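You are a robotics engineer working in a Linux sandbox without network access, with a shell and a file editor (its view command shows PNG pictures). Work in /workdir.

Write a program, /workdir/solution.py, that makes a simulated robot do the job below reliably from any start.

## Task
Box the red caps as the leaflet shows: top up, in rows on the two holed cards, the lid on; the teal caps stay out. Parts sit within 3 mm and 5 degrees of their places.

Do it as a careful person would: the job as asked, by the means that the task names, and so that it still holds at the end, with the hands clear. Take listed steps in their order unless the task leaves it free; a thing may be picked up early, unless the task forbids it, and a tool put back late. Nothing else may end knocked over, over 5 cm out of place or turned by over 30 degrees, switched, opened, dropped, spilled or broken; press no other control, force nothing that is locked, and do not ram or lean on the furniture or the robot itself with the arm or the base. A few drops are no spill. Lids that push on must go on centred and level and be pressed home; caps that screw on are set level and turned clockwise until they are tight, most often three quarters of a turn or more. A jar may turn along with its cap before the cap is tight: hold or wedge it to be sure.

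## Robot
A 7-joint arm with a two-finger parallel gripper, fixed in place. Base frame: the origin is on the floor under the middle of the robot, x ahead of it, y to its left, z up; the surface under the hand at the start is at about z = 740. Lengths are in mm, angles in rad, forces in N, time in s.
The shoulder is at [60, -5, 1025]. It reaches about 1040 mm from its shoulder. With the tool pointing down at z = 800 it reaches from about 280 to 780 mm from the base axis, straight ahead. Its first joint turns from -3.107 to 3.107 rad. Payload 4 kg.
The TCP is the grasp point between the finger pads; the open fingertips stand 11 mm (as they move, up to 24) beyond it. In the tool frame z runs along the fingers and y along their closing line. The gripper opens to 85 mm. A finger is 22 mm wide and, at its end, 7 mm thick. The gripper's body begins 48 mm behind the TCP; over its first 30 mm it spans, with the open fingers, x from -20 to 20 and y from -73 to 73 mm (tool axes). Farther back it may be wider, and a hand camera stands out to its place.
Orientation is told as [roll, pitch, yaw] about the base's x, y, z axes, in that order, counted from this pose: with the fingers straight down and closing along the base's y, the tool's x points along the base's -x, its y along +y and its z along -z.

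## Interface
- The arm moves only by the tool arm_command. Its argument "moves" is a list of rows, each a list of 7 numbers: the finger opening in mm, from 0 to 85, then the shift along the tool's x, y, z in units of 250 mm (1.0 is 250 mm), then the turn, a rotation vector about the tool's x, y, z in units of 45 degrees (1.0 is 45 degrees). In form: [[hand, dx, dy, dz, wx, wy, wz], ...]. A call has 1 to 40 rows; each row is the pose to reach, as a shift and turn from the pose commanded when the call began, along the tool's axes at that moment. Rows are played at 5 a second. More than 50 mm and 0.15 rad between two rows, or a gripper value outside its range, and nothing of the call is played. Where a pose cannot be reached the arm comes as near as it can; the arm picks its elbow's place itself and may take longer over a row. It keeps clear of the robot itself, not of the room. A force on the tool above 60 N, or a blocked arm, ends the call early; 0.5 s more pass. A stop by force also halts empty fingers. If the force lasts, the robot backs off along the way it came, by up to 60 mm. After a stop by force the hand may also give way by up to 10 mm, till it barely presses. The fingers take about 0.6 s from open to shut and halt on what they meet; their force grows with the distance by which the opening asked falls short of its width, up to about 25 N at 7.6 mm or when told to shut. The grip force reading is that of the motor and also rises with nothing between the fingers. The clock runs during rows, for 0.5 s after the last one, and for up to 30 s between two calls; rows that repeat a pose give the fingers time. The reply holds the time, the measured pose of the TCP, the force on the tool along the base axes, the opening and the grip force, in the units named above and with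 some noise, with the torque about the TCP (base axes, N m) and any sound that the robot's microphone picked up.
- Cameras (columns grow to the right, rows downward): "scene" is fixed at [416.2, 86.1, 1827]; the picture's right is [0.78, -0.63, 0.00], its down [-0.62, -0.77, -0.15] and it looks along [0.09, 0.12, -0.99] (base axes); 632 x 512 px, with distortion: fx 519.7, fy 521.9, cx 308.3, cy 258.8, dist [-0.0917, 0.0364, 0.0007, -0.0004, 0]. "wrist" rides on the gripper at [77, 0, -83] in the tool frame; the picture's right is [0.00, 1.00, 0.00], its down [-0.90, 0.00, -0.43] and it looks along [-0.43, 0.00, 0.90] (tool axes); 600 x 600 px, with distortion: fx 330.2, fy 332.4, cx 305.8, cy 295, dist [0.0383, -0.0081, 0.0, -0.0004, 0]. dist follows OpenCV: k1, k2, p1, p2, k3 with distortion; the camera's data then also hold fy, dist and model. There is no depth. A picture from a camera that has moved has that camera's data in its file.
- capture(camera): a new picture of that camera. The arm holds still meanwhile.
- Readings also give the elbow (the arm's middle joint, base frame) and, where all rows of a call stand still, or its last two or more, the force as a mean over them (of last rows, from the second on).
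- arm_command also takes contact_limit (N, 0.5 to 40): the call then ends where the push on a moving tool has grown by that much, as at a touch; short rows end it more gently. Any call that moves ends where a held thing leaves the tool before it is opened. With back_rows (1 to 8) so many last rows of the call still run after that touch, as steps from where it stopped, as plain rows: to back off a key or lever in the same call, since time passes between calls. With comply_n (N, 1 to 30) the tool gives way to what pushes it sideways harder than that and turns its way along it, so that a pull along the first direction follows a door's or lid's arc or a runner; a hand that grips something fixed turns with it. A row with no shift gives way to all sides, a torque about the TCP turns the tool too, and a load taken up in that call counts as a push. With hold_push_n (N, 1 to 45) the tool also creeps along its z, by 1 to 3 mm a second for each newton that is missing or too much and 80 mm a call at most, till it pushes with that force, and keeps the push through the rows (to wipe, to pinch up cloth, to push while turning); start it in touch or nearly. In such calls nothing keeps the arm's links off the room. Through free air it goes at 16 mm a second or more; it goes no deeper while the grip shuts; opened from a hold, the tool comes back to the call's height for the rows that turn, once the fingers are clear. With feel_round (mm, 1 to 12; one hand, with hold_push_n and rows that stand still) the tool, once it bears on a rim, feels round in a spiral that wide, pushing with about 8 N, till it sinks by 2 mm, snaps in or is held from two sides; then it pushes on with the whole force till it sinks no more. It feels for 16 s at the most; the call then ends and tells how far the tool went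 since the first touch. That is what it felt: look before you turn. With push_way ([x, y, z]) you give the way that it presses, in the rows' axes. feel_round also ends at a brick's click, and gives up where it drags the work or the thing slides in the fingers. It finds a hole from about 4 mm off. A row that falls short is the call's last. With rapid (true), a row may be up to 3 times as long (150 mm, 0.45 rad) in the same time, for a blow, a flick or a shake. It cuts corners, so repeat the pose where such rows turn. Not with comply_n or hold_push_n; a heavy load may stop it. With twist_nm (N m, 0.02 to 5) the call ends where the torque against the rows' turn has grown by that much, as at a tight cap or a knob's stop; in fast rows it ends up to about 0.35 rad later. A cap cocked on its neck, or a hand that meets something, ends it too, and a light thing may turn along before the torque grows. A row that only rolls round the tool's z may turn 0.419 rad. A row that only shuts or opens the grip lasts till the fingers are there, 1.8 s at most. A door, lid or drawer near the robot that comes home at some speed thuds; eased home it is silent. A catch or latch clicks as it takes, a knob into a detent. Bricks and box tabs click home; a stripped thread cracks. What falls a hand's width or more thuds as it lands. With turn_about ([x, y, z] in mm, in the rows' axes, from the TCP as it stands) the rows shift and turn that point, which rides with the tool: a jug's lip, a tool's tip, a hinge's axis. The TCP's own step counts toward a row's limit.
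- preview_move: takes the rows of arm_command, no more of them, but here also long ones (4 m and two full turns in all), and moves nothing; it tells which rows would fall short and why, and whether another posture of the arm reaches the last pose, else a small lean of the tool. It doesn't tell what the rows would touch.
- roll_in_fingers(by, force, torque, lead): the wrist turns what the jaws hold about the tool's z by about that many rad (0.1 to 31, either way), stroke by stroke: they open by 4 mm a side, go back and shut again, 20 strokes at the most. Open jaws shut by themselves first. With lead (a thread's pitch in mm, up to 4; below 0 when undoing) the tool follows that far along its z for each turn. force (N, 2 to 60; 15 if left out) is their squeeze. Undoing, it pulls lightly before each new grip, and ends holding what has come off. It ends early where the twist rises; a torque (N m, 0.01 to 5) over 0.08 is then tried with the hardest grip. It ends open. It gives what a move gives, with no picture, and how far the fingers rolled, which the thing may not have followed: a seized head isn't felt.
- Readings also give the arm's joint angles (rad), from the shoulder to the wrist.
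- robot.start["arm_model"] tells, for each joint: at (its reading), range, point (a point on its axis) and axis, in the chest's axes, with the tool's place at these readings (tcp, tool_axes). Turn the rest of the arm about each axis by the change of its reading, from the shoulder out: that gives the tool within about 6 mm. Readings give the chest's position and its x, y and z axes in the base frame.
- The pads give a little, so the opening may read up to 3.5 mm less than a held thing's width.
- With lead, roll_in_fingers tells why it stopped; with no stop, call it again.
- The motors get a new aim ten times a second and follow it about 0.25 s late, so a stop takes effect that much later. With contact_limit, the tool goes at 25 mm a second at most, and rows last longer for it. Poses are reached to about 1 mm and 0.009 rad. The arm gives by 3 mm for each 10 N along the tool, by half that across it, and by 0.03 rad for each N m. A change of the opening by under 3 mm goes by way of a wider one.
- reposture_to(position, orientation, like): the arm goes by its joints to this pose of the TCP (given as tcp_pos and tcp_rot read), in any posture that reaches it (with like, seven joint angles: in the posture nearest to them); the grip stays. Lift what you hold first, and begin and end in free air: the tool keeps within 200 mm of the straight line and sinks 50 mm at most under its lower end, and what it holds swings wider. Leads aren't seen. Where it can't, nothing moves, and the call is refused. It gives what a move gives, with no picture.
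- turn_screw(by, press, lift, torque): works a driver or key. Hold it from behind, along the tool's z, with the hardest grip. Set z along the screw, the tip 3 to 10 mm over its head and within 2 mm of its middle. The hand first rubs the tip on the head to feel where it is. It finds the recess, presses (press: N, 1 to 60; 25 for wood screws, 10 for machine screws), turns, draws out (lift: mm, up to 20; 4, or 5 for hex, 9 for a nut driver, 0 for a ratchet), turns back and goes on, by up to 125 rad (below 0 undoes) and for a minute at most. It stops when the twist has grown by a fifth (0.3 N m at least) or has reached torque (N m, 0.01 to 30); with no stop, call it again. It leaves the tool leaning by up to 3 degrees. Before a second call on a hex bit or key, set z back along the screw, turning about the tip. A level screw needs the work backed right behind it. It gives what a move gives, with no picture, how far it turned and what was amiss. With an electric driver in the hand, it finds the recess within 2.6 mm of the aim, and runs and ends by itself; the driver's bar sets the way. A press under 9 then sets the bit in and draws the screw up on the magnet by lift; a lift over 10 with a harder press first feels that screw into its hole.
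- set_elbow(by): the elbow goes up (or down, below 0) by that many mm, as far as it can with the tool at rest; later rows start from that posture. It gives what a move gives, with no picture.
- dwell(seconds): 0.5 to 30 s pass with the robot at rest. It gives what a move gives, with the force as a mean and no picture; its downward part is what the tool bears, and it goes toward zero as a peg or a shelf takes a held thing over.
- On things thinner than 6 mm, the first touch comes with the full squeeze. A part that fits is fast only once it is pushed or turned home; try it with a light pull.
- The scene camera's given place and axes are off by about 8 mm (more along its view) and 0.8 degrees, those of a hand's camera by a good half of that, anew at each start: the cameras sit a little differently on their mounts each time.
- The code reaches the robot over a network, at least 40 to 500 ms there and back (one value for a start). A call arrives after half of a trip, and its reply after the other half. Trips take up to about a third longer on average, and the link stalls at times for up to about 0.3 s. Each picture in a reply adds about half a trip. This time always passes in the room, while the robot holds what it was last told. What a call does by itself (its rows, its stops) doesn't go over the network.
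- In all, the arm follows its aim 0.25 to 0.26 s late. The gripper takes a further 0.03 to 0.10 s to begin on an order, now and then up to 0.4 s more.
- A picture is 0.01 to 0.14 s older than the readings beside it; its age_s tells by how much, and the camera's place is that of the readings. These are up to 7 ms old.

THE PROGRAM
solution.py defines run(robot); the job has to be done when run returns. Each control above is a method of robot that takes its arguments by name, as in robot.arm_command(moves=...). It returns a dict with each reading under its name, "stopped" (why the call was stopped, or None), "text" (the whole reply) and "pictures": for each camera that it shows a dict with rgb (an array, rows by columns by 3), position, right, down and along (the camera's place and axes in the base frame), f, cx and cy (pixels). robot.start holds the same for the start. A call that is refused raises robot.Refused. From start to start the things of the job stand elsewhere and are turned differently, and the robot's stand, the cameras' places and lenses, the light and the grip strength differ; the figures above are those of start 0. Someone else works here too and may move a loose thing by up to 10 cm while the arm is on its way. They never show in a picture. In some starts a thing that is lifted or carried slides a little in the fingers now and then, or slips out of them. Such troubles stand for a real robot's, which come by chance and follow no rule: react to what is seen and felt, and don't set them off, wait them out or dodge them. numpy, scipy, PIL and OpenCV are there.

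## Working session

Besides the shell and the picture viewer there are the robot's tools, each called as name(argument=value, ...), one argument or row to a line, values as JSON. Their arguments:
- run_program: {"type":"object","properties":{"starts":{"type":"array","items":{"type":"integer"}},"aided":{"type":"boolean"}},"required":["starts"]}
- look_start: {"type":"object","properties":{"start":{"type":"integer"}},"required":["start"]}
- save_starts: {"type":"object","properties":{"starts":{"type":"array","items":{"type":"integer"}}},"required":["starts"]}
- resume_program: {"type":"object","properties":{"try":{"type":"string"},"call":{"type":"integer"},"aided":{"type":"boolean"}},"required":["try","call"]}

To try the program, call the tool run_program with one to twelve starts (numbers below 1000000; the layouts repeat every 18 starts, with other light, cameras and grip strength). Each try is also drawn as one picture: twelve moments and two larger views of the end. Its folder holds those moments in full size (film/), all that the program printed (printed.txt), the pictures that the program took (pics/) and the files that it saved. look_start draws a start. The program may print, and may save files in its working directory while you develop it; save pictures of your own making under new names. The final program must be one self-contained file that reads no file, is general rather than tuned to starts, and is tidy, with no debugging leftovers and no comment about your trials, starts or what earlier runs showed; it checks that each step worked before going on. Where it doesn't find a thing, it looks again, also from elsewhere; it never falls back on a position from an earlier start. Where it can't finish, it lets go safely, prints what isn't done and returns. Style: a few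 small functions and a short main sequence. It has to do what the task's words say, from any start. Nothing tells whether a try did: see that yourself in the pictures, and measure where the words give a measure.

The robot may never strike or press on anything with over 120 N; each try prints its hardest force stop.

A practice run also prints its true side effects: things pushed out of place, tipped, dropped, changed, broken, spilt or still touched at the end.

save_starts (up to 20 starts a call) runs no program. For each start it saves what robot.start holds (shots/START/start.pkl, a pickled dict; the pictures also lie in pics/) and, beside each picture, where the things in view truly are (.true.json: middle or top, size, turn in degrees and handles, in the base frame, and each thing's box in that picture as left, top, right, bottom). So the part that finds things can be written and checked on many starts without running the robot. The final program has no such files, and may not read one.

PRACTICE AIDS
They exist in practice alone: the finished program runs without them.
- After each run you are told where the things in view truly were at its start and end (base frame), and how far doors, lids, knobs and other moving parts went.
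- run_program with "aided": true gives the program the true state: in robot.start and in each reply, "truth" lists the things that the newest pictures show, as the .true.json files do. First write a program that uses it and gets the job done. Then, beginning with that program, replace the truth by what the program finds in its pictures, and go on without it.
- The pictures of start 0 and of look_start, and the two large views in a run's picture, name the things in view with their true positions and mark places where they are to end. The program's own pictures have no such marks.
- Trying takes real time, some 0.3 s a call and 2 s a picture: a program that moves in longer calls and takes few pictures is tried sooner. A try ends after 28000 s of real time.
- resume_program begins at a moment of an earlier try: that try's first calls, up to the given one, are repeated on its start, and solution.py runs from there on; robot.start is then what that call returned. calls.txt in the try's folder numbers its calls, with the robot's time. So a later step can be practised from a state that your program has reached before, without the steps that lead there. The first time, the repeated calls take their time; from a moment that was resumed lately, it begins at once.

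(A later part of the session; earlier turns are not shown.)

run_program(
  starts=[0,2,3,4,5,6,8,11,12,13,14,15],
  aided=true,
)

```text
start 0: the program ran to its end; ended at 1902 s after 973 calls; force stops 0; side effects: cb cap is still touched; picture: runs/011_start0/film.png
truly, at the start (base frame, mm): cap carton middle [578.0, 199.0, 767.0], turned -88.0 degrees; holed card middle [753.0, 420.0, 752.0], turned -90.0 degrees; drained cap middle [406.0, 285.0, 750.0], turned -3.0 degrees; drained cap middle [454.0, 145.0, 750.0], turned -42.0 degrees; drained cap middle [643.0, 440.0, 754.0], turned -115.0 degrees; drained cap middle [377.0, 349.0, 750.0], turned -172.0 degrees; drained cap middle [377.0, 475.0, 750.0], turned -73.0 degrees; drained cap middle [636.0, 561.0, 750.0], turned -30.0 degrees; drained cap middle [519.0, 506.0, 750.0], turned 137.0 degrees; drained cap middle [874.0, 419.0, 750.0], turned -174.0 degrees; holed card middle [747.0, 0.0, 752.0], turned -91.0 degrees; drained cap middle [617.0, -101.0, 754.0], turned 48.0 degrees; drained cap middle [375.0, -50.0, 750.0], turned -12.0 degrees; drained cap middle [453.0, -1.0, 750.0], turned -119.0 degrees; drained cap middle [379.0, 112.0, 750.0], turned 16.0 degrees; drained cap middle [411.0, -160.0, 750.0], turned 179.0 degrees
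truly, at the end (base frame, mm): cap carton middle [577.0, 199.0, 767.0], turned -88.0 degrees; holed card middle [753.0, 420.0, 752.0], turned -90.0 degrees; drained cap middle [602.0, 220.0, 757.0], turned -4.0 degrees; drained cap middle [602.0, 255.0, 757.0], turned -43.0 degrees; drained cap middle [643.0, 440.0, 754.0], turned -115.0 degrees; drained cap middle [550.0, 218.0, 757.0], turned -126.0 degrees; drained cap middle [377.0, 475.0, 750.0], turned -73.0 degrees; drained cap middle [636.0, 561.0, 750.0], turned -30.0 degrees; drained cap middle [519.0, 506.0, 750.0], turned 137.0 degrees; drained cap middle [874.0, 419.0, 750.0], turned -174.0 degrees; holed card middle [577.0, 199.0, 756.0], turned -88.0 degrees; drained cap middle [553.0, 179.0, 757.0], turned -153.0 degrees; drained cap middle [375.0, -50.0, 750.0], turned -12.0 degrees; drained cap middle [550.0, 253.0, 757.0], turned -67.0 degrees; drained cap middle [604.0, 178.0, 757.0], turned 16.0 degrees; drained cap middle [411.0, -160.0, 750.0], turned 179.0 degrees
Trouble: a cap slipped out of the fingers.
Trouble: a cap slipped out of the fingers.
Trouble: a cap slipped out of the fingers.
Trouble: a cap slipped out of the fingers.
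Trouble: a cap slipped out of the fingers.
Trouble: a cap slipped out of the fingers.
Trouble: it found no way there; nothing moved.
Trouble: it found no way there; nothing moved.
Trouble: it found no way there; nothing moved.
Trouble: it found no way there; nothing moved.
Trouble: a cap slipped out of the fingers.
Trouble: a cap slipped out of the fingers.
practice cut off

start 2: the program ran to its end; ended at 1902 s after 989 calls; force stops 0; side effects: none; picture: runs/011_start2/film.png
truly, at the start (base frame, mm): cap carton middle [555.0, 179.0, 767.0], turned -91.0 degrees; holed card middle [760.0, 400.0, 752.0], turned -90.0 degrees; drained cap middle [398.0, 399.0, 750.0], turned -10.0 degrees; drained cap middle [475.0, 459.0, 750.0], turned 162.0 degrees; drained cap middle [538.0, 519.0, 750.0], turned -34.0 degrees; drained cap middle [563.0, 424.0, 754.0], turned -110.0 degrees; drained cap middle [439.0, 169.0, 750.0], turned -158.0 degrees; drained cap middle [409.0, 345.0, 750.0], turned 3.0 degrees; drained cap middle [637.0, 389.0, 754.0], turned -171.0 degrees; drained cap middle [634.0, 339.0, 754.0], turned -131.0 degrees; holed card middle [757.0, -35.0, 752.0], turned -88.0 degrees; drained cap middle [430.0, 56.0, 750.0], turned 60.0 degrees; drained cap middle [354.0, 41.0, 750.0], turned 57.0 degrees; drained cap middle [431.0, -138.0, 750.0], turned -154.0 degrees; drained cap middle [642.0, -99.0, 754.0], turned 1.0 degrees; drained cap middle [445.0, -65.0, 750.0], turned 2.0 degrees
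truly, at the end (base frame, mm): cap carton middle [558.0, 178.0, 767.0], turned -90.0 degrees; holed card middle [558.0, 178.0, 779.0], turned -90.0 degrees; drained cap middle [583.0, 234.0, 780.0], turned -10.0 degrees; drained cap middle [475.0, 459.0, 750.0], turned 162.0 degrees; drained cap middle [538.0, 519.0, 750.0], turned -34.0 degrees; drained cap middle [478.0, 121.0, 750.0], turned 127.0 degrees; drained cap middle [431.0, -138.0, 750.0], turned -154.0 degrees; drained cap middle [612.0, 76.0, 755.0], turned -31.0 degrees; drained cap middle [704.0, -147.0, 750.0], turned -6.0 degrees; drained cap middle [614.0, -167.0, 750.0], turned 131.0 degrees; carton lid middle [732.0, 178.0, 760.0], turned -83.0 degrees; drained cap middle [526.0, -31.0, 754.0], turned -49.0 degrees; draining tray middle [579.0, -30.0, 746.0], turned -89.0 degrees
Trouble: a cap slipped out of the fingers.
Trouble: a cap slipped out of the fingers.
Trouble: a cap slipped out of the fingers.
Trouble: a cap slipped out of the fingers.
Trouble: a cap slipped out of the fingers.
Trouble: a cap slipped out of the fingers.
Trouble: a cap slipped out of the fingers.
Trouble: a cap slipped out of the fingers.
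Trouble: a cap slipped out of the fingers.
Trouble: a cap slipped out of the fingers.
practice cut off

start 3: the program ran to its end; ended at 1799 s after 990 calls; force stops 0; side effects: none; picture: runs/011_start3/film.png
truly, at the start (base frame, mm): cap carton middle [622.0, 60.0, 767.0], turned -92.0 degrees; holed card middle [812.0, 289.0, 752.0], turned -89.0 degrees; drained cap middle [749.0, 440.0, 750.0], turned 96.0 degrees; drained cap middle [606.0, 309.0, 754.0], turned -29.0 degrees; drained cap middle [573.0, 245.0, 754.0], turned -10.0 degrees; drained cap middle [444.0, 237.0, 750.0], turned 149.0 degrees; drained cap middle [501.0, 289.0, 750.0], turned 59.0 degrees; drained cap middle [677.0, 304.0, 754.0], turned -99.0 degrees; drained cap middle [465.0, 140.0, 750.0], turned -104.0 degrees; drained cap middle [489.0, 359.0, 750.0], turned 89.0 degrees; holed card middle [801.0, -109.0, 752.0], turned -83.0 degrees; drained cap middle [422.0, -91.0, 750.0], turned 0.0 degrees; drained cap middle [459.0, -15.0, 750.0], turned 52.0 degrees; drained cap middle [460.0, 89.0, 750.0], turned 91.0 degrees; drained cap middle [671.0, -283.0, 750.0], turned 93.0 degrees; drained cap middle [664.0, -202.0, 754.0], turned -57.0 degrees
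truly, at the end (base frame, mm): cap carton middle [621.0, 60.0, 767.0], turned -93.0 degrees; carton lid middle [621.0, 60.0, 798.0], turned -92.0 degrees; drained cap middle [572.0, -135.0, 754.0], turned -50.0 degrees; draining tray middle [625.0, -135.0, 746.0], turned -90.0 degrees; drained cap middle [624.0, 242.0, 754.0], turned 110.0 degrees; draining tray middle [625.0, 295.0, 746.0], turned -90.0 degrees; cap packing leaflet middle [990.0, 96.0, 873.0], turned -91.0 degrees
Trouble: a cap slipped out of the fingers.
Trouble: a cap slipped out of the fingers.
Trouble: a cap slipped out of the fingers.
Trouble: a cap slipped out of the fingers.
Trouble: a cap slipped out of the fingers.
Trouble: a lid slipped out of the fingers.
Done: both cards and all 16 red caps are in the carton, and the lid is on.

start 4: the program ran to its end; ended at 1903 s after 862 calls; force stops 0; side effects: none; picture: runs/011_start4/film.png
truly, at the start (base frame, mm): cap carton middle [567.0, 263.0, 767.0], turned -93.0 degrees; holed card middle [780.0, 528.0, 752.0], turned -73.0 degrees; drained cap middle [378.0, 511.0, 750.0], turned -174.0 degrees; drained cap middle [489.0, 638.0, 750.0], turned -88.0 degrees; drained cap middle [414.0, 586.0, 750.0], turned -42.0 degrees; drained cap middle [580.0, 644.0, 750.0], turned -64.0 degrees; drained cap middle [379.0, 339.0, 750.0], turned 158.0 degrees; drained cap middle [442.0, 307.0, 750.0], turned -50.0 degrees; drained cap middle [549.0, 497.0, 754.0], turned 127.0 degrees; drained cap middle [554.0, 556.0, 754.0], turned -85.0 degrees; holed card middle [757.0, 83.0, 752.0], turned -92.0 degrees; drained cap middle [459.0, 208.0, 750.0], turned -143.0 degrees; drained cap middle [582.0, 90.0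, 754.0], turned -141.0 degrees; drained cap middle [388.0, -42.0, 750.0], turned -173.0 degrees; drained cap middle [629.0, -90.0, 750.0], turned -155.0 degrees; drained cap middle [643.0, 78.0, 754.0], turned -54.0 degrees
truly, at the end (base frame, mm): cap carton middle [568.0, 264.0, 767.0], turned -93.0 degrees; holed card middle [780.0, 528.0, 752.0], turned -73.0 degrees; drained cap middle [378.0, 511.0, 750.0], turned -174.0 degrees; drained cap middle [489.0, 638.0, 750.0], turned -88.0 degrees; drained cap middle [414.0, 586.0, 750.0], turned -42.0 degrees; drained cap middle [580.0, 644.0, 750.0], turned -64.0 degrees; drained cap middle [545.0, 321.0, 757.0], turned 158.0 degrees; drained cap middle [597.0, 319.0, 757.0], turned -51.0 degrees; drained cap middle [539.0, 213.0, 757.0], turned -72.0 degrees; drained cap middle [554.0, 556.0, 754.0], turned -85.0 degrees; holed card middle [567.0, 265.0, 756.0], turned -93.0 degrees; drained cap middle [592.0, 243.0, 757.0], turned -84.0 degrees; drained cap middle [595.0, 284.0, 757.0], turned -141.0 degrees; drained cap middle [388.0, -42.0, 750.0], turned -173.0 degrees; drained cap middle [629.0, -90.0, 750.0], turned -155.0 degrees; drained cap middle [590.0, 207.0, 757.0], turned -56.0 degrees
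Trouble: a cap slipped out of the fingers.
Trouble: it found no way there; nothing moved.
Trouble: it found no way there; nothing moved.
Trouble: it found no way there; nothing moved.
Trouble: a cap slipped out of the fingers.
Trouble: a cap slipped out of the fingers.
Trouble: a cap slipped out of the fingers.
Trouble: a cap slipped out of the fingers.
Trouble: a cap slipped out of the fingers.
Trouble: a cap slipped out of the fingers.
Trouble: a cap slipped out of the fingers.
practice cut off

start 5: the program ran to its end; ended at 1901 s after 896 calls; force stops 0; side effects: none; picture: runs/011_start5/film.png
truly, at the start (base frame, mm): cap carton middle [557.0, 106.0, 767.0], turned -91.0 degrees; holed card middle [752.0, 339.0, 752.0], turned -85.0 degrees; drained cap middle [628.0, 310.0, 754.0], turned 110.0 degrees; drained cap middle [582.0, 463.0, 750.0], turned 7.0 degrees; drained cap middle [581.0, 374.0, 754.0], turned -132.0 degrees; drained cap middle [510.0, 401.0, 754.0], turned 18.0 degrees; drained cap middle [365.0, 283.0, 750.0], turned 139.0 degrees; drained cap middle [665.0, 515.0, 750.0], turned -9.0 degrees; drained cap middle [412.0, 457.0, 750.0], turned 107.0 degrees; drained cap middle [377.0, 366.0, 750.0], turned 87.0 degrees; holed card middle [777.0, -204.0, 752.0], turned 180.0 degrees; drained cap middle [590.0, -231.0, 750.0], turned 150.0 degrees; drained cap middle [428.0, -130.0, 750.0], turned -147.0 degrees; drained cap middle [401.0, 200.0, 750.0], turned -164.0 degrees; drained cap middle [780.0, -53.0, 750.0], turned -11.0 degrees; drained cap middle [636.0, -38.0, 754.0], turned -82.0 degrees
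truly, at the end (base frame, mm): cap carton middle [561.0, 110.0, 767.0], turned -92.0 degrees; holed card middle [563.0, 111.0, 756.0], turned -92.0 degrees; drained cap middle [537.0, 131.0, 757.0], turned 161.0 degrees; drained cap middle [582.0, 463.0, 750.0], turned 7.0 degrees; drained cap middle [581.0, 374.0, 754.0], turned -132.0 degrees; drained cap middle [510.0, 401.0, 754.0], turned 18.0 degrees; drained cap middle [365.0, 283.0, 750.0], turned 139.0 degrees; drained cap middle [665.0, 515.0, 750.0], turned -9.0 degrees; drained cap middle [412.0, 457.0, 750.0], turned 107.0 degrees; drained cap middle [377.0, 366.0, 750.0], turned 87.0 degrees; holed card middle [777.0, -204.0, 752.0], turned 180.0 degrees; drained cap middle [590.0, -231.0, 750.0], turned 150.0 degrees; drained cap middle [428.0, -130.0, 750.0], turned -147.0 degrees; drained cap middle [587.0, 57.0, 757.0], turned 179.0 degrees; drained cap middle [590.0, 165.0, 757.0], turned 83.0 degrees; drained cap middle [589.0, 131.0, 757.0], turned -15.0 degrees
Trouble: a cap slipped out of the fingers.
Trouble: a cap slipped out of the fingers.
Trouble: a cap slipped out of the fingers.
Trouble: a cap slipped out of the fingers.
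Trouble: a cap does not stand in its place.
Trouble: a cap slipped out of the fingers.
Trouble: a cap does not stand in its place.
Trouble: a cap slipped out of the fingers.
practice cut off

start 6: the program ran to its end; ended at 1827 s after 939 calls; force stops 0; side effects: none; picture: runs/011_start6/film.png
truly, at the start (base frame, mm): cap carton middle [574.0, 119.0, 767.0], turned -95.0 degrees; holed card middle [748.0, 338.0, 752.0], turned -88.0 degrees; drained cap middle [372.0, 378.0, 750.0], turned -41.0 degrees; drained cap middle [588.0, 403.0, 754.0], turned -24.0 degrees; drained cap middle [523.0, 276.0, 754.0], turned -166.0 degrees; drained cap middle [766.0, 466.0, 750.0], turned -52.0 degrees; drained cap middle [577.0, 347.0, 754.0], turned 70.0 degrees; drained cap middle [365.0, 293.0, 750.0], turned -59.0 degrees; drained cap middle [701.0, 465.0, 750.0], turned 170.0 degrees; drained cap middle [422.0, 469.0, 750.0], turned 1.0 degrees; holed card middle [757.0, -85.0, 752.0], turned -88.0 degrees; drained cap middle [430.0, 269.0, 750.0], turned 26.0 degrees; drained cap middle [695.0, -219.0, 750.0], turned -92.0 degrees; drained cap middle [462.0, -223.0, 750.0], turned 46.0 degrees; drained cap middle [431.0, -136.0, 750.0], turned 41.0 degrees; drained cap middle [433.0, 195.0, 750.0], turned -44.0 degrees
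truly, at the end (base frame, mm): carton lid middle [574.0, 120.0, 798.0], turned -95.0 degrees; drained cap middle [522.0, -85.0, 754.0], turned -50.0 degrees; draining tray middle [575.0, -85.0, 746.0], turned -90.0 degrees; drained cap middle [574.0, 292.0, 754.0], turned 110.0 degrees; draining tray middle [575.0, 345.0, 746.0], turned -90.0 degrees; cap packing leaflet middle [934.0, 130.0, 873.0], turned -90.0 degrees
Trouble: a card slipped out of the fingers.
Trouble: a cap slipped out of the fingers.
Trouble: a cap slipped out of the fingers.
Trouble: a cap slipped out of the fingers.
Trouble: a cap slipped out of the fingers.
Trouble: a cap slipped out of the fingers.
Done: both cards and all 16 red caps are in the carton, and the lid is on.

start 8: the program ran to its end; ended at 1913 s after 936 calls; force stops 0; side effects: none; picture: runs/011_start8/film.png
truly, at the start (base frame, mm): cap carton middle [566.0, -108.0, 767.0], turned -91.0 degrees; holed card middle [766.0, 102.0, 752.0], turned -91.0 degrees; drained cap middle [536.0, 133.0, 754.0], turned -90.0 degrees; drained cap middle [652.0, 134.0, 754.0], turned -79.0 degrees; drained cap middle [781.0, 225.0, 750.0], turned 45.0 degrees; drained cap middle [383.0, 81.0, 750.0], turned -12.0 degrees; drained cap middle [357.0, 18.0, 750.0], turned 22.0 degrees; drained cap middle [453.0, 187.0, 750.0], turned 16.0 degrees; drained cap middle [653.0, 65.0, 754.0], turned 176.0 degrees; drained cap middle [328.0, -79.0, 750.0], turned -143.0 degrees; holed card middle [756.0, -310.0, 752.0], turned -88.0 degrees; drained cap middle [383.0, -145.0, 750.0], turned -41.0 degrees; drained cap middle [462.0, -475.0, 750.0], turned 178.0 degrees; drained cap middle [664.0, -468.0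, 750.0], turned -90.0 degrees; drained cap middle [635.0, -311.0, 754.0], turned -71.0 degrees; drained cap middle [562.0, -461.0, 750.0], turned -109.0 degrees
truly, at the end (base frame, mm): cap carton middle [566.0, -108.0, 767.0], turned -92.0 degrees; holed card middle [566.0, -108.0, 779.0], turned -92.0 degrees; drained cap middle [781.0, 225.0, 750.0], turned 45.0 degrees; drained cap middle [593.0, -63.0, 783.0], turned -152.0 degrees; drained cap middle [453.0, 187.0, 750.0], turned 16.0 degrees; drained cap middle [462.0, -475.0, 750.0], turned 178.0 degrees; drained cap middle [664.0, -468.0, 750.0], turned -90.0 degrees; drained cap middle [562.0, -461.0, 750.0], turned -109.0 degrees; drained cap middle [423.0, -405.0, 750.0], turned 64.0 degrees; drained cap middle [638.0, -393.0, 754.0], turned 53.0 degrees; carton lid middle [751.0, -120.0, 760.0], turned -91.0 degrees; drained cap middle [585.0, 29.0, 754.0], turned 110.0 degrees; draining tray middle [586.0, 82.0, 746.0], turned -90.0 degrees; drained cap middle [529.0, -319.0, 754.0], turned -53.0 degrees; draining tray middle [582.0, -321.0, 746.0], turned -93.0 degrees; cap packing leaflet middle [943.0, -125.0, 873.0], turned -90.0 degrees
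Trouble: a cap slipped out of the fingers.
Trouble: a cap slipped out of the fingers.
Trouble: a cap slipped out of the fingers.
Trouble: a cap slipped out of the fingers.
Trouble: a cap slipped out of the fingers.
Trouble: a cap slipped out of the fingers.
Trouble: a cap slipped out of the fingers.
Trouble: a cap slipped out of the fingers.
Trouble: a cap slipped out of the fingers.
practice cut off

start 11: the program ran to its end; ended at 1900 s after 994 calls; force stops 0; side effects: none; picture: runs/011_start11/film.png
truly, at the start (base frame, mm): cap carton middle [571.0, 177.0, 767.0], turned -81.0 degrees; holed card middle [754.0, 392.0, 752.0], turned -90.0 degrees; drained cap middle [524.0, 446.0, 754.0], turned -90.0 degrees; drained cap middle [715.0, 557.0, 750.0], turned -104.0 degrees; drained cap middle [429.0, 140.0, 750.0], turned 71.0 degrees; drained cap middle [406.0, 544.0, 750.0], turned -27.0 degrees; drained cap middle [441.0, 421.0, 750.0], turned -144.0 degrees; drained cap middle [638.0, 442.0, 754.0], turned -16.0 degrees; drained cap middle [647.0, 534.0, 750.0], turned 169.0 degrees; drained cap middle [584.0, 424.0, 754.0], turned -169.0 degrees; holed card middle [757.0, -35.0, 752.0], turned -88.0 degrees; drained cap middle [454.0, 222.0, 750.0], turned 137.0 degrees; drained cap middle [406.0, 58.0, 750.0], turned 33.0 degrees; drained cap middle [576.0, 16.0, 754.0], turned 30.0 degrees; drained cap middle [386.0, -14.0, 750.0], turned 77.0 degrees; drained cap middle [544.0, -185.0, 750.0], turned -123.0 degrees
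truly, at the end (base frame, mm): cap carton middle [567.0, 175.0, 767.0], turned -79.0 degrees; holed card middle [565.0, 176.0, 779.0], turned -79.0 degrees; drained cap middle [570.0, 180.0, 801.0], turned -46.0 degrees; drained cap middle [715.0, 557.0, 750.0], turned -104.0 degrees; drained cap middle [587.0, 201.0, 780.0], turned -21.0 degrees; drained cap middle [638.0, 442.0, 754.0], turned -16.0 degrees; drained cap middle [647.0, 534.0, 750.0], turned 169.0 degrees; drained cap middle [680.0, -211.0, 750.0], turned 38.0 degrees; carton lid middle [738.0, 180.0, 760.0], turned -90.0 degrees; drained cap middle [574.0, 342.0, 754.0], turned 110.0 degrees; drained cap middle [522.0, -35.0, 754.0], turned -50.0 degrees; draining tray middle [575.0, -35.0, 746.0], turned -90.0 degrees; draining tray middle [575.0, 395.0, 746.0], turned -90.0 degrees; cap packing leaflet middle [934.0, 180.0, 873.0], turned -90.0 degrees
Trouble: a cap slipped out of the fingers.
Trouble: a cap slipped out of the fingers.
Trouble: a cap does not go into its hole.
Trouble: a cap slipped out of the fingers.
Trouble: a cap does not stand in its place.
Trouble: a cap slipped out of the fingers.
Trouble: a cap slipped out of the fingers.
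Trouble: a cap slipped out of the fingers.
Trouble: a cap does not stand in its place.
Trouble: a cap slipped out of the fingers.
practice cut off

start 12: the program ran to its end; ended at 1901 s after 1025 calls; force stops 0; side effects: cb cap is still touched; picture: runs/011_start12/film.png
truly, at the start (base frame, mm): cap carton middle [577.0, 183.0, 767.0], turned -88.0 degrees; holed card middle [742.0, 408.0, 752.0], turned -91.0 degrees; drained cap middle [522.0, 401.0, 754.0], turned 139.0 degrees; drained cap middle [391.0, 249.0, 750.0], turned -175.0 degrees; drained cap middle [676.0, 522.0, 750.0], turned -85.0 degrees; drained cap middle [592.0, 543.0, 750.0], turned 155.0 degrees; drained cap middle [471.0, 547.0, 750.0], turned -122.0 degrees; drained cap middle [443.0, 187.0, 750.0], turned 139.0 degrees; drained cap middle [320.0, 343.0, 750.0], turned 5.0 degrees; drained cap middle [581.0, 434.0, 754.0], turned 27.0 degrees; holed card middle [754.0, -24.0, 752.0], turned -89.0 degrees; drained cap middle [307.0, 4.0, 750.0], turned 66.0 degrees; drained cap middle [587.0, -42.0, 754.0], turned -1.0 degrees; drained cap middle [576.0, 16.0, 754.0], turned 30.0 degrees; drained cap middle [375.0, -64.0, 750.0], turned 160.0 degrees; drained cap middle [774.0, -149.0, 750.0], turned -139.0 degrees
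truly, at the end (base frame, mm): cap carton middle [572.0, 181.0, 767.0], turned -87.0 degrees; holed card middle [571.0, 179.0, 779.0], turned -87.0 degrees; drained cap middle [676.0, 522.0, 750.0], turned -85.0 degrees; drained cap middle [418.0, 159.0, 833.0], turned 127.0 degrees; drained cap middle [542.0, 234.0, 780.0], turned -122.0 degrees; drained cap middle [597.0, 202.0, 780.0], turned 24.0 degrees; drained cap middle [600.0, 126.0, 780.0], turned 65.0 degrees; drained cap middle [598.0, 161.0, 780.0], turned 161.0 degrees; drained cap middle [774.0, -149.0, 750.0], turned -139.0 degrees; drained cap middle [595.0, 237.0, 780.0], turned 120.0 degrees; carton lid middle [737.0, 171.0, 760.0], turned -89.0 degrees; drained cap middle [522.0, -35.0, 754.0], turned -50.0 degrees; drained cap middle [574.0, 342.0, 754.0], turned 110.0 degrees; draining tray middle [575.0, -35.0, 746.0], turned -90.0 degrees; draining tray middle [575.0, 395.0, 746.0], turned -90.0 degrees
Trouble: a cap slipped out of the fingers.
Trouble: a cap slipped out of the fingers.
Trouble: a cap does not stand in its place.
Trouble: a cap slipped out of the fingers.
Trouble: a cap slipped out of the fingers.
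Trouble: a cap slipped out of the fingers.
Trouble: a cap slipped out of the fingers.
practice cut off

start 13: the program ran to its end; ended at 1900 s after 875 calls; force stops 0; side effects: cb cap is still touched; picture: runs/011_start13/film.png
truly, at the start (base frame, mm): cap carton middle [580.0, 261.0, 767.0], turned -92.0 degrees; holed card middle [751.0, 496.0, 752.0], turned -90.0 degrees; drained cap middle [634.0, 435.0, 754.0], turned 168.0 degrees; drained cap middle [339.0, 545.0, 750.0], turned 131.0 degrees; drained cap middle [376.0, 264.0, 750.0], turned 89.0 degrees; drained cap middle [410.0, 595.0, 750.0], turned 58.0 degrees; drained cap middle [449.0, 387.0, 750.0], turned -55.0 degrees; drained cap middle [489.0, 661.0, 750.0], turned -104.0 degrees; drained cap middle [373.0, 371.0, 750.0], turned -132.0 degrees; drained cap middle [464.0, 329.0, 750.0], turned 108.0 degrees; holed card middle [757.0, 65.0, 752.0], turned -88.0 degrees; drained cap middle [512.0, 129.0, 754.0], turned -168.0 degrees; drained cap middle [428.0, 4.0, 750.0], turned -123.0 degrees; drained cap middle [616.0, -117.0, 750.0], turned -88.0 degrees; drained cap middle [631.0, 34.0, 754.0], turned 123.0 degrees; drained cap middle [450.0, -55.0, 750.0], turned -4.0 degrees
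truly, at the end (base frame, mm): cap carton middle [582.0, 260.0, 767.0], turned -91.0 degrees; holed card middle [581.0, 260.0, 779.0], turned -91.0 degrees; drained cap middle [634.0, 435.0, 754.0], turned 168.0 degrees; drained cap middle [607.0, 239.0, 780.0], turned 144.0 degrees; drained cap middle [442.0, 318.0, 755.0], turned 86.0 degrees; drained cap middle [489.0, 661.0, 750.0], turned -104.0 degrees; drained cap middle [616.0, -117.0, 750.0], turned -88.0 degrees; drained cap middle [608.0, 316.0, 780.0], turned -95.0 degrees; drained cap middle [607.0, 280.0, 780.0], turned 152.0 degrees; drained cap middle [802.0, -56.0, 750.0], turned 15.0 degrees; carton lid middle [745.0, 275.0, 760.0], turned -91.0 degrees; drained cap middle [574.0, 442.0, 754.0], turned 110.0 degrees; draining tray middle [575.0, 495.0, 746.0], turned -90.0 degrees; draining tray middle [575.0, 65.0, 746.0], turned -90.0 degrees
Trouble: a cap slipped out of the fingers.
Trouble: a cap slipped out of the fingers.
Trouble: a cap slipped out of the fingers.
Trouble: a cap slipped out of the fingers.
Trouble: a cap slipped out of the fingers.
Trouble: a cap slipped out of the fingers.
Trouble: a cap slipped out of the fingers.
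Trouble: a cap slipped out of the fingers.
practice cut off

start 14: the program ran to its end; ended at 1903 s after 843 calls; force stops 0; side effects: none; picture: runs/011_start14/film.png
truly, at the start (base frame, mm): cap carton middle [560.0, 205.0, 767.0], turned -90.0 degrees; holed card middle [757.0, 395.0, 752.0], turned -92.0 degrees; drained cap middle [333.0, 323.0, 750.0], turned -23.0 degrees; drained cap middle [580.0, 414.0, 754.0], turned 28.0 degrees; drained cap middle [392.0, 122.0, 750.0], turned 93.0 degrees; drained cap middle [661.0, 570.0, 750.0], turned -162.0 degrees; drained cap middle [397.0, 494.0, 750.0], turned -142.0 degrees; drained cap middle [521.0, 530.0, 750.0], turned 58.0 degrees; drained cap middle [640.0, 445.0, 754.0], turned -155.0 degrees; drained cap middle [627.0, 343.0, 754.0], turned -130.0 degrees; holed card middle [751.0, -28.0, 752.0], turned -92.0 degrees; drained cap middle [598.0, -50.0, 754.0], turned 67.0 degrees; drained cap middle [402.0, -43.0, 750.0], turned 90.0 degrees; drained cap middle [445.0, -123.0, 750.0], turned -139.0 degrees; drained cap middle [603.0, -200.0, 750.0], turned -20.0 degrees; drained cap middle [444.0, 185.0, 750.0], turned -64.0 degrees
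truly, at the end (base frame, mm): cap carton middle [559.0, 206.0, 767.0], turned -90.0 degrees; holed card middle [558.0, 206.0, 756.0], turned -90.0 degrees; drained cap middle [533.0, 226.0, 757.0], turned -161.0 degrees; drained cap middle [584.0, 150.0, 757.0], turned 27.0 degrees; drained cap middle [585.0, 185.0, 757.0], turned 42.0 degrees; drained cap middle [661.0, 570.0, 750.0], turned -162.0 degrees; drained cap middle [403.0, 461.0, 750.0], turned 18.0 degrees; drained cap middle [521.0, 530.0, 750.0], turned 58.0 degrees; drained cap middle [640.0, 445.0, 754.0], turned -155.0 degrees; drained cap middle [585.0, 226.0, 757.0], turned -130.0 degrees; holed card middle [751.0, -28.0, 752.0], turned -92.0 degrees; drained cap middle [533.0, 184.0, 757.0], turned 55.0 degrees; drained cap middle [402.0, -43.0, 750.0], turned 90.0 degrees; drained cap middle [445.0, -123.0, 750.0], turned -139.0 degrees; drained cap middle [603.0, -200.0, 750.0], turned -20.0 degrees; drained cap middle [584.0, 260.0, 757.0], turned -94.0 degrees
Trouble: a cap slipped out of the fingers.
Trouble: a cap slipped out of the fingers.
Trouble: a cap slipped out of the fingers.
Trouble: a cap slipped out of the fingers.
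Trouble: a cap slipped out of the fingers.
Trouble: a cap slipped out of the fingers.
Trouble: a cap slipped out of the fingers.
Trouble: a cap slipped out of the fingers.
Trouble: a cap slipped out of the fingers.
practice cut off

start 15: the program ran to its end; ended at 1216 s after 595 calls; force stops 0; side effects: none; picture: runs/011_start15/film.png
truly, at the start (base frame, mm): cap carton middle [448.0, 116.0, 767.0], turned 167.0 degrees; holed card middle [808.0, 373.0, 752.0], turned -94.0 degrees; drained cap middle [571.0, 502.0, 750.0], turned -116.0 degrees; drained cap middle [675.0, 295.0, 754.0], turned -165.0 degrees; drained cap middle [536.0, 230.0, 750.0], turned 91.0 degrees; drained cap middle [682.0, 356.0, 754.0], turned 24.0 degrees; drained cap middle [638.0, 118.0, 750.0], turned 131.0 degrees; drained cap middle [700.0, 489.0, 750.0], turned -122.0 degrees; drained cap middle [415.0, 266.0, 750.0], turned -93.0 degrees; drained cap middle [642.0, 514.0, 750.0], turned -106.0 degrees; holed card middle [827.0, -152.0, 752.0], turned -96.0 degrees; drained cap middle [392.0, -58.0, 750.0], turned -46.0 degrees; drained cap middle [686.0, -56.0, 754.0], turned -157.0 degrees; drained cap middle [618.0, 42.0, 750.0], turned 149.0 degrees; drained cap middle [454.0, 2.0, 750.0], turned 8.0 degrees; drained cap middle [721.0, -240.0, 750.0], turned 23.0 degrees
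truly, at the end (base frame, mm): cap carton middle [447.0, 118.0, 767.0], turned 167.0 degrees; holed card middle [446.0, 117.0, 755.0], turned -14.0 degrees; drained cap middle [571.0, 502.0, 750.0], turned -116.0 degrees; drained cap middle [675.0, 295.0, 754.0], turned -165.0 degrees; drained cap middle [612.0, 118.0, 750.0], turned -99.0 degrees; drained cap middle [682.0, 356.0, 754.0], turned 24.0 degrees; drained cap middle [398.0, 155.0, 757.0], turned 130.0 degrees; drained cap middle [700.0, 489.0, 750.0], turned -122.0 degrees; drained cap middle [506.0, 129.0, 757.0], turned -92.0 degrees; drained cap middle [642.0, 514.0, 750.0], turned -106.0 degrees; holed card middle [827.0, -152.0, 752.0], turned -96.0 degrees; drained cap middle [436.0, 356.0, 750.0], turned -67.0 degrees; drained cap middle [686.0, -56.0, 754.0], turned -157.0 degrees; drained cap middle [433.0, 146.0, 757.0], turned 149.0 degrees; drained cap middle [472.0, 138.0, 757.0], turned -50.0 degrees; drained cap middle [721.0, -240.0, 750.0], turned 23.0 degrees
Trouble: a cap slipped out of the fingers.
Trouble: a cap slipped out of the fingers.
Trouble: a cap slipped out of the fingers.
Trouble: a cap slipped out of the fingers.
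Trouble: a cap slipped out of the fingers.
Trouble: it found no way there; nothing moved.
Trouble: it found no way there; nothing moved.
Trouble: it found no way there; nothing moved.
Trouble: it found no way there; nothing moved.
Trouble: it found no way there; nothing moved.
Trouble: it found no way there; nothing moved.
Trouble: it found no way there; nothing moved.
Trouble: it found no way there; nothing moved.
Trouble: it found no way there; nothing moved.
Trouble: it found no way there; nothing moved.
Trouble: it found no way there; nothing moved.
Trouble: it found no way there; nothing moved.
Not done: it found no way there; nothing moved. 1 of 2 cards and 4 of 16 caps are in; the lid is not on.
```

```bash
cd /workdir; echo; grep -n "raised Refused" -B7 runs/011_start15/dbg.txt | grep -v "refit\|^.*    \(carton\|lid\|card\)" | cut -c1-220 | head -40; for s in 0 4; do echo == $s; grep -n "raised Refused" -B7 runs/011_start$s/dbg.txt | grep -v "refit\|^.*    \(carton\|lid\|card\)" | cut -c1-220 | head -24; done; grep -c REPOSTURE runs/011_*/dbg.txt | tr '\n' ' '
```

```text
328-[530 1078s]   pic 110 [624.2 104.9 860.1] q [ 0.1  0.8 -0.1  1.3  0.1  1.1 -1.4]
330-[530 1078s] examine cap mid [620.3 113.9 756.3] tilt 91 axis -168 yaw 93 true [621.0, 114.0, 755.0] 105.0 tilt 91
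331-[534 1086s]   pic 111 [602.6 110.2 819.6] q [ 0.7  0.8  0.8  2.2  0.7 -0.7 -0.9]
332-[534 1086s] hover_over cost 13.0 gap 39.0
333-[536 1091s]   settle 1.0 1 [ 0.5 -1.7 -2.6][ 1  0 -1] > [-0.9  0.4 -0.1][ 1  0 -1]
334-[538 1094s] close_on True cap at [630.6 116.  756.4] err [-1.8  1.2  1.4] w 30.9 head 12 lean 42
335:[542 1107s] put_down raised Refused('it found no way there; nothing moved')
336:[542 1107s] fill_card raised Refused('it found no way there; nothing moved')
337:[545 1115s] put_down raised Refused('it found no way there; nothing moved')
338:[545 1115s] recover raised Refused('it found no way there; nothing moved')
339:[548 1124s] put_down raised Refused('it found no way there; nothing moved')
340:[548 1124s] recover raised Refused('it found no way there; nothing moved')
341:[551 1132s] put_down raised Refused('it found no way there; nothing moved')
342:[551 1132s] recover raised Refused('it found no way there; nothing moved')
343:[554 1140s] put_down raised Refused('it found no way there; nothing moved')
344:[554 1140s] recover raised Refused('it found no way there; nothing moved')
345:[557 1148s] put_down raised Refused('it found no way there; nothing moved')
346:[557 1148s] recover raised Refused('it found no way there; nothing moved')
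347:[560 1156s] put_down raised Refused('it found no way there; nothing moved')
348:[560 1156s] recover raised Refused('it found no way there; nothing moved')
349:[563 1164s] put_down raised Refused('it found no way there; nothing moved')
350:[563 1164s] recover raised Refused('it found no way there; nothing moved')
351:[566 1172s] put_down raised Refused('it found no way there; nothing moved')
352:[566 1172s] recover raised Refused('it found no way there; nothing moved')
353:[569 1180s] put_down raised Refused('it found no way there; nothing moved')
354:[569 1180s] recover raised Refused('it found no way there; nothing moved')
355:[572 1188s] put_down raised Refused('it found no way there; nothing moved')
356:[572 1188s] recover raised Refused('it found no way there; nothing moved')
357:[575 1196s] put_down raised Refused('it found no way there; nothing moved')
358:[575 1196s] recover raised Refused('it found no way there; nothing moved')
359:[578 1204s] put_down raised Refused('it found no way there; nothing moved')
== 0
444-[718 1388s]   pic 141 [567.8 142.4 867.6] q [ 0.2  0.7 -0.1  1.5  0.1  1.  -0.1]
445-[721 1393s]   pic 142 [560.7 127.3 867.5] q [ 0.4  0.7  0.3  1.5 -0.2  1.  -1.2]
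446-[721 1393s] examine cap mid [554.5 138.3 761.4] tilt 93 axis 110 yaw -26
447-[726 1405s]   pic 143 [553.1 141.7 830.4] q [-0.2  0.8 -0.7  1.5  0.4  0.9  1.4]
448-[726 1405s] hover_over cost 21.1 gap 39.0
449-[727 1407s]   settle 1.0 0 [ 0.2 -0.5 -0.1][0 4 3] > [ 0.2 -0.5 -0.1][0 4 3]
450-[729 1410s] close_on True cap at [558.1 128.5 761.9] err [-0.2  0.7  0. ] w 30.9 head 110 lean 10
451:[733 1424s] put_down raised Refused('it found no way there; nothing moved')
452:[733 1424s] fill_card raised Refused('it found no way there; nothing moved')
453:[736 1432s] put_down raised Refused('it found no way there; nothing moved')
454:[736 1432s] recover raised Refused('it found no way there; nothing moved')
455:[739 1439s] put_down raised Refused('it found no way there; nothing moved')
456:[739 1439s] recover raised Refused('it found no way there; nothing moved')
457:[742 1447s] put_down raised Refused('it found no way there; nothing moved')
458:[742 1447s] recover raised Refused('it found no way there; nothing moved')
== 4
151-[234 469s]   pic 41 [544.3 202.7 869.6] q [ 0.7  0.7  0.5  1.5 -0.4  1.  -1.1]
153-[234 469s] examine cap mid [536.  215.3 762.1] tilt 158 axis 121 yaw -4 true [536.0, 215.0, 760.0] -171.0 tilt 166
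154-[239 482s]   pic 42 [537.2 212.8 836.1] q [ 0.2  0.7 -0.3  1.5  0.3  0.9  1.5]
155-[239 482s] hover_over cost 35.4 gap 35.5
156-[242 488s]   settle 1.0 2 [-1.1 -1.   0.2][ 0 -4 -2] > [ 0.3  0.2 -0.4][5 5 7]
157-[244 492s] close_on True cap at [538.  212.  771.9] err [-0.1  1.   1.4] w 30.1 head 121 lean 0
158:[248 508s] put_down raised Refused('it found no way there; nothing moved')
159:[248 508s] fill_card raised Refused('it found no way there; nothing moved')
160:[251 516s] put_down raised Refused('it found no way there; nothing moved')
161:[251 516s] recover raised Refused('it found no way there; nothing moved')
162:[254 524s] put_down raised Refused('it found no way there; nothing moved')
163:[254 524s] recover raised Refused('it found no way there; nothing moved')
runs/011_start0/dbg.txt:11 runs/011_start11/dbg.txt:1 runs/011_start12/dbg.txt:3 runs/011_start13/dbg.txt:3 runs/011_start14/dbg.txt:2 runs/011_start15/dbg.txt:1 runs/011_start2/dbg.txt:6 runs/011_start3/dbg.txt:5 runs/011_start4/dbg.txt:7 runs/011_start5/dbg.txt:6 runs/011_start6/dbg.txt:3 runs/011_start8/dbg.txt:6 
```

```bash
cd /workdir && grep -h "KEY" runs/011_*/dbg.txt runs/010_*/dbg.txt | sed 's/^\[[^]]*\]//; s/[0-9.]\+ mm/X mm/; s/[0-9.]\+ rad/X rad/; s/row [0-9]*/row N/g' | sort | uniq -c | sort -rn | cut -c1-220 | head -20; echo; for s in 0 2 3 4 5 6 8 11 12 13 14 15; do echo -n "$s: "; grep "DROP\|draw_clear\|close_on False\|put_down at\|examine cap\|raised\|left the tool" runs/011_start$s/dbg.txt | grep -v "put_down raised\|close_on raised\|recover raised\|look_again raised\|examine raised" | sed 's/^\[[^]]*\] *//' | awk '/^DROP/{printf "\n   D ";next} /^draw_clear/{printf "DRAG ";next} /^close_on False/{printf "MISS ";next} /^put_down/{printf "p%s ",$NF;next} /^examine/{for(i=1;i<=NF;i++)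 if($i=="tilt"){printf "e%s",$(i+1); break}; if($0~/true/) printf "/%s",$NF; printf " ";next} /left the tool/{printf "REAL ";next} /slipped/{next} {sub(/.*raised /,""); printf "[%s] ",substr($0,9,22)}'; echo; done
```

```text
     50    KEY out of reach, approached as far as the arm can row N (row N: joint 4 at its end (1 is at the shoulder); short by X mm and X rad)
      4    KEY out of reach, approached as far as the arm can row N (row N: joint 6 at its end (1 is at the shoulder); short by X mm and X rad)
      4    KEY heard thud

0: 
   D e90/91 p0 e90/91 p-25 e179/180 p62 e90/91 p62 
   D 
   D e10/10 p7 
   D e172/180 p62 e91/91 p62 
   D e106/105 DRAG e177/180 p62 e90/91 p62 
   D e93 ['it found no way there] p62 
   D e180 p62 e90/91 p62 
   D e164 p62 e91 
2: 
   D e153/166 p62 e91/91 p62 
   D e167/167 p62 e90/91 p62 
   D e169/169 p62 e92/91 p62 
   D e0/0 p-0 
   D e0/0 p-0 
   D e180/180 p62 e90/91 p62 
   D e170/169 MISS DRAG e170/169 MISS DRAG e161/169 p62 e90/91 p62 
   D e7/9 p1 
   D 
   D 
3: 
   D e168/167 p62 e91/91 p62 
   D e12/13 p-1 
   D e179/180 p62 e93/91 p62 
   D e170/169 p62 e90/91 p62 p22 
   D e2/0 p-1 REAL 
4: 
   D e158/166 ['it found no way there] p62 e91/91 p62 
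   D e169/170 p62 e91/91 p62 
   D e167/170 p62 e89/91 p62 
   D e180/180 p62 e90/91 p62 
   D e170/170 p62 e90/91 p62 
   D e106/107 p62 e0/0 
   D e92/91 p-0 e89/91 p62 
   D 
5: 
   D e0/0 p-0 
   D e0/0 p-0 
   D e86/91 p0 e90/91 p-25 e179/180 p62 e93/91 p62 
   D e91/91 p-25 e91/91 p62 ['a cap does not stand ] e5 p1 e0/0 p0 e0 p14 
   D e89 p62 e180 p62 e93 p62 ['a cap does not stand ] e0/0 p-0 
   D 
6: REAL 
   D e8/8 p2 
   D e159/166 p62 e90/91 p62 
   D e91/91 p62 e179 p62 e90/91 p62 
   D e169/170 p62 e91/91 p62 p18 
   D e8/8 p2 p26 
8: 
   D e9/8 p2 
   D e0/0 p0 
   D e171/169 p62 e91/91 p62 
   D e179/180 p62 e91/91 p62 
   D e87/91 p62 e179/180 p62 e91/91 p62 
   D e179/180 p62 e91/91 p62 
   D e0/0 p0 
   D e17/17 p-3 
   D 
11: 
   D e0/0 p0 
   D e0/0 ['a cap does not go int] p0 e14/0 p2 
   D e0/0 p0 ['a cap does not stand ] e0/0 p0 
   D e0/0 p-0 
   D e163/168 p62 e90/91 p62 
   D e92/93 p62 ['a cap does not stand ] e2/0 p-1 
   D e2/2 
12: 
   D e167/0 DRAG e166/0 p-25 e90 p62 
   D e93/88 p62 e179/180 p62 e91/91 p62 ['a cap does not stand ] e1/0 p0 
   D e178/0 p62 e91 p62 p10 
   D e171/169 p62 e90/91 p62 
   D e170/171 p62 e90/91 p62 
   D e158/173 p-25 e91/91 
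13: 
   D e0/0 p-0 
   D e6/0 p-2 
   D e168/169 p62 e91/91 p62 
   D e11/11 p-1 
   D e1/0 p0 
   D e179/180 p62 e93/91 p62 
   D e1/0 p-0 
   D e90/91 
14: 
   D e0/0 p0 e0/0 
   D e177/180 p62 e91/91 p62 
   D e0/0 p-0 
   D e0/0 p0 
   D e0/0 p0 
   D e180/180 p62 e93/91 p62 
   D e179/180 p62 e90/91 p62 
   D e172/171 p62 e90/91 p62 
   D 
15: 
   D e0/0 p-0 
   D e163/170 p62 e90/91 p62 
   D e177/180 p62 e90/91 p62 
   D e0/0 p0 
   D e91/91 p-0 e91/91 ['it found no way there] 
```

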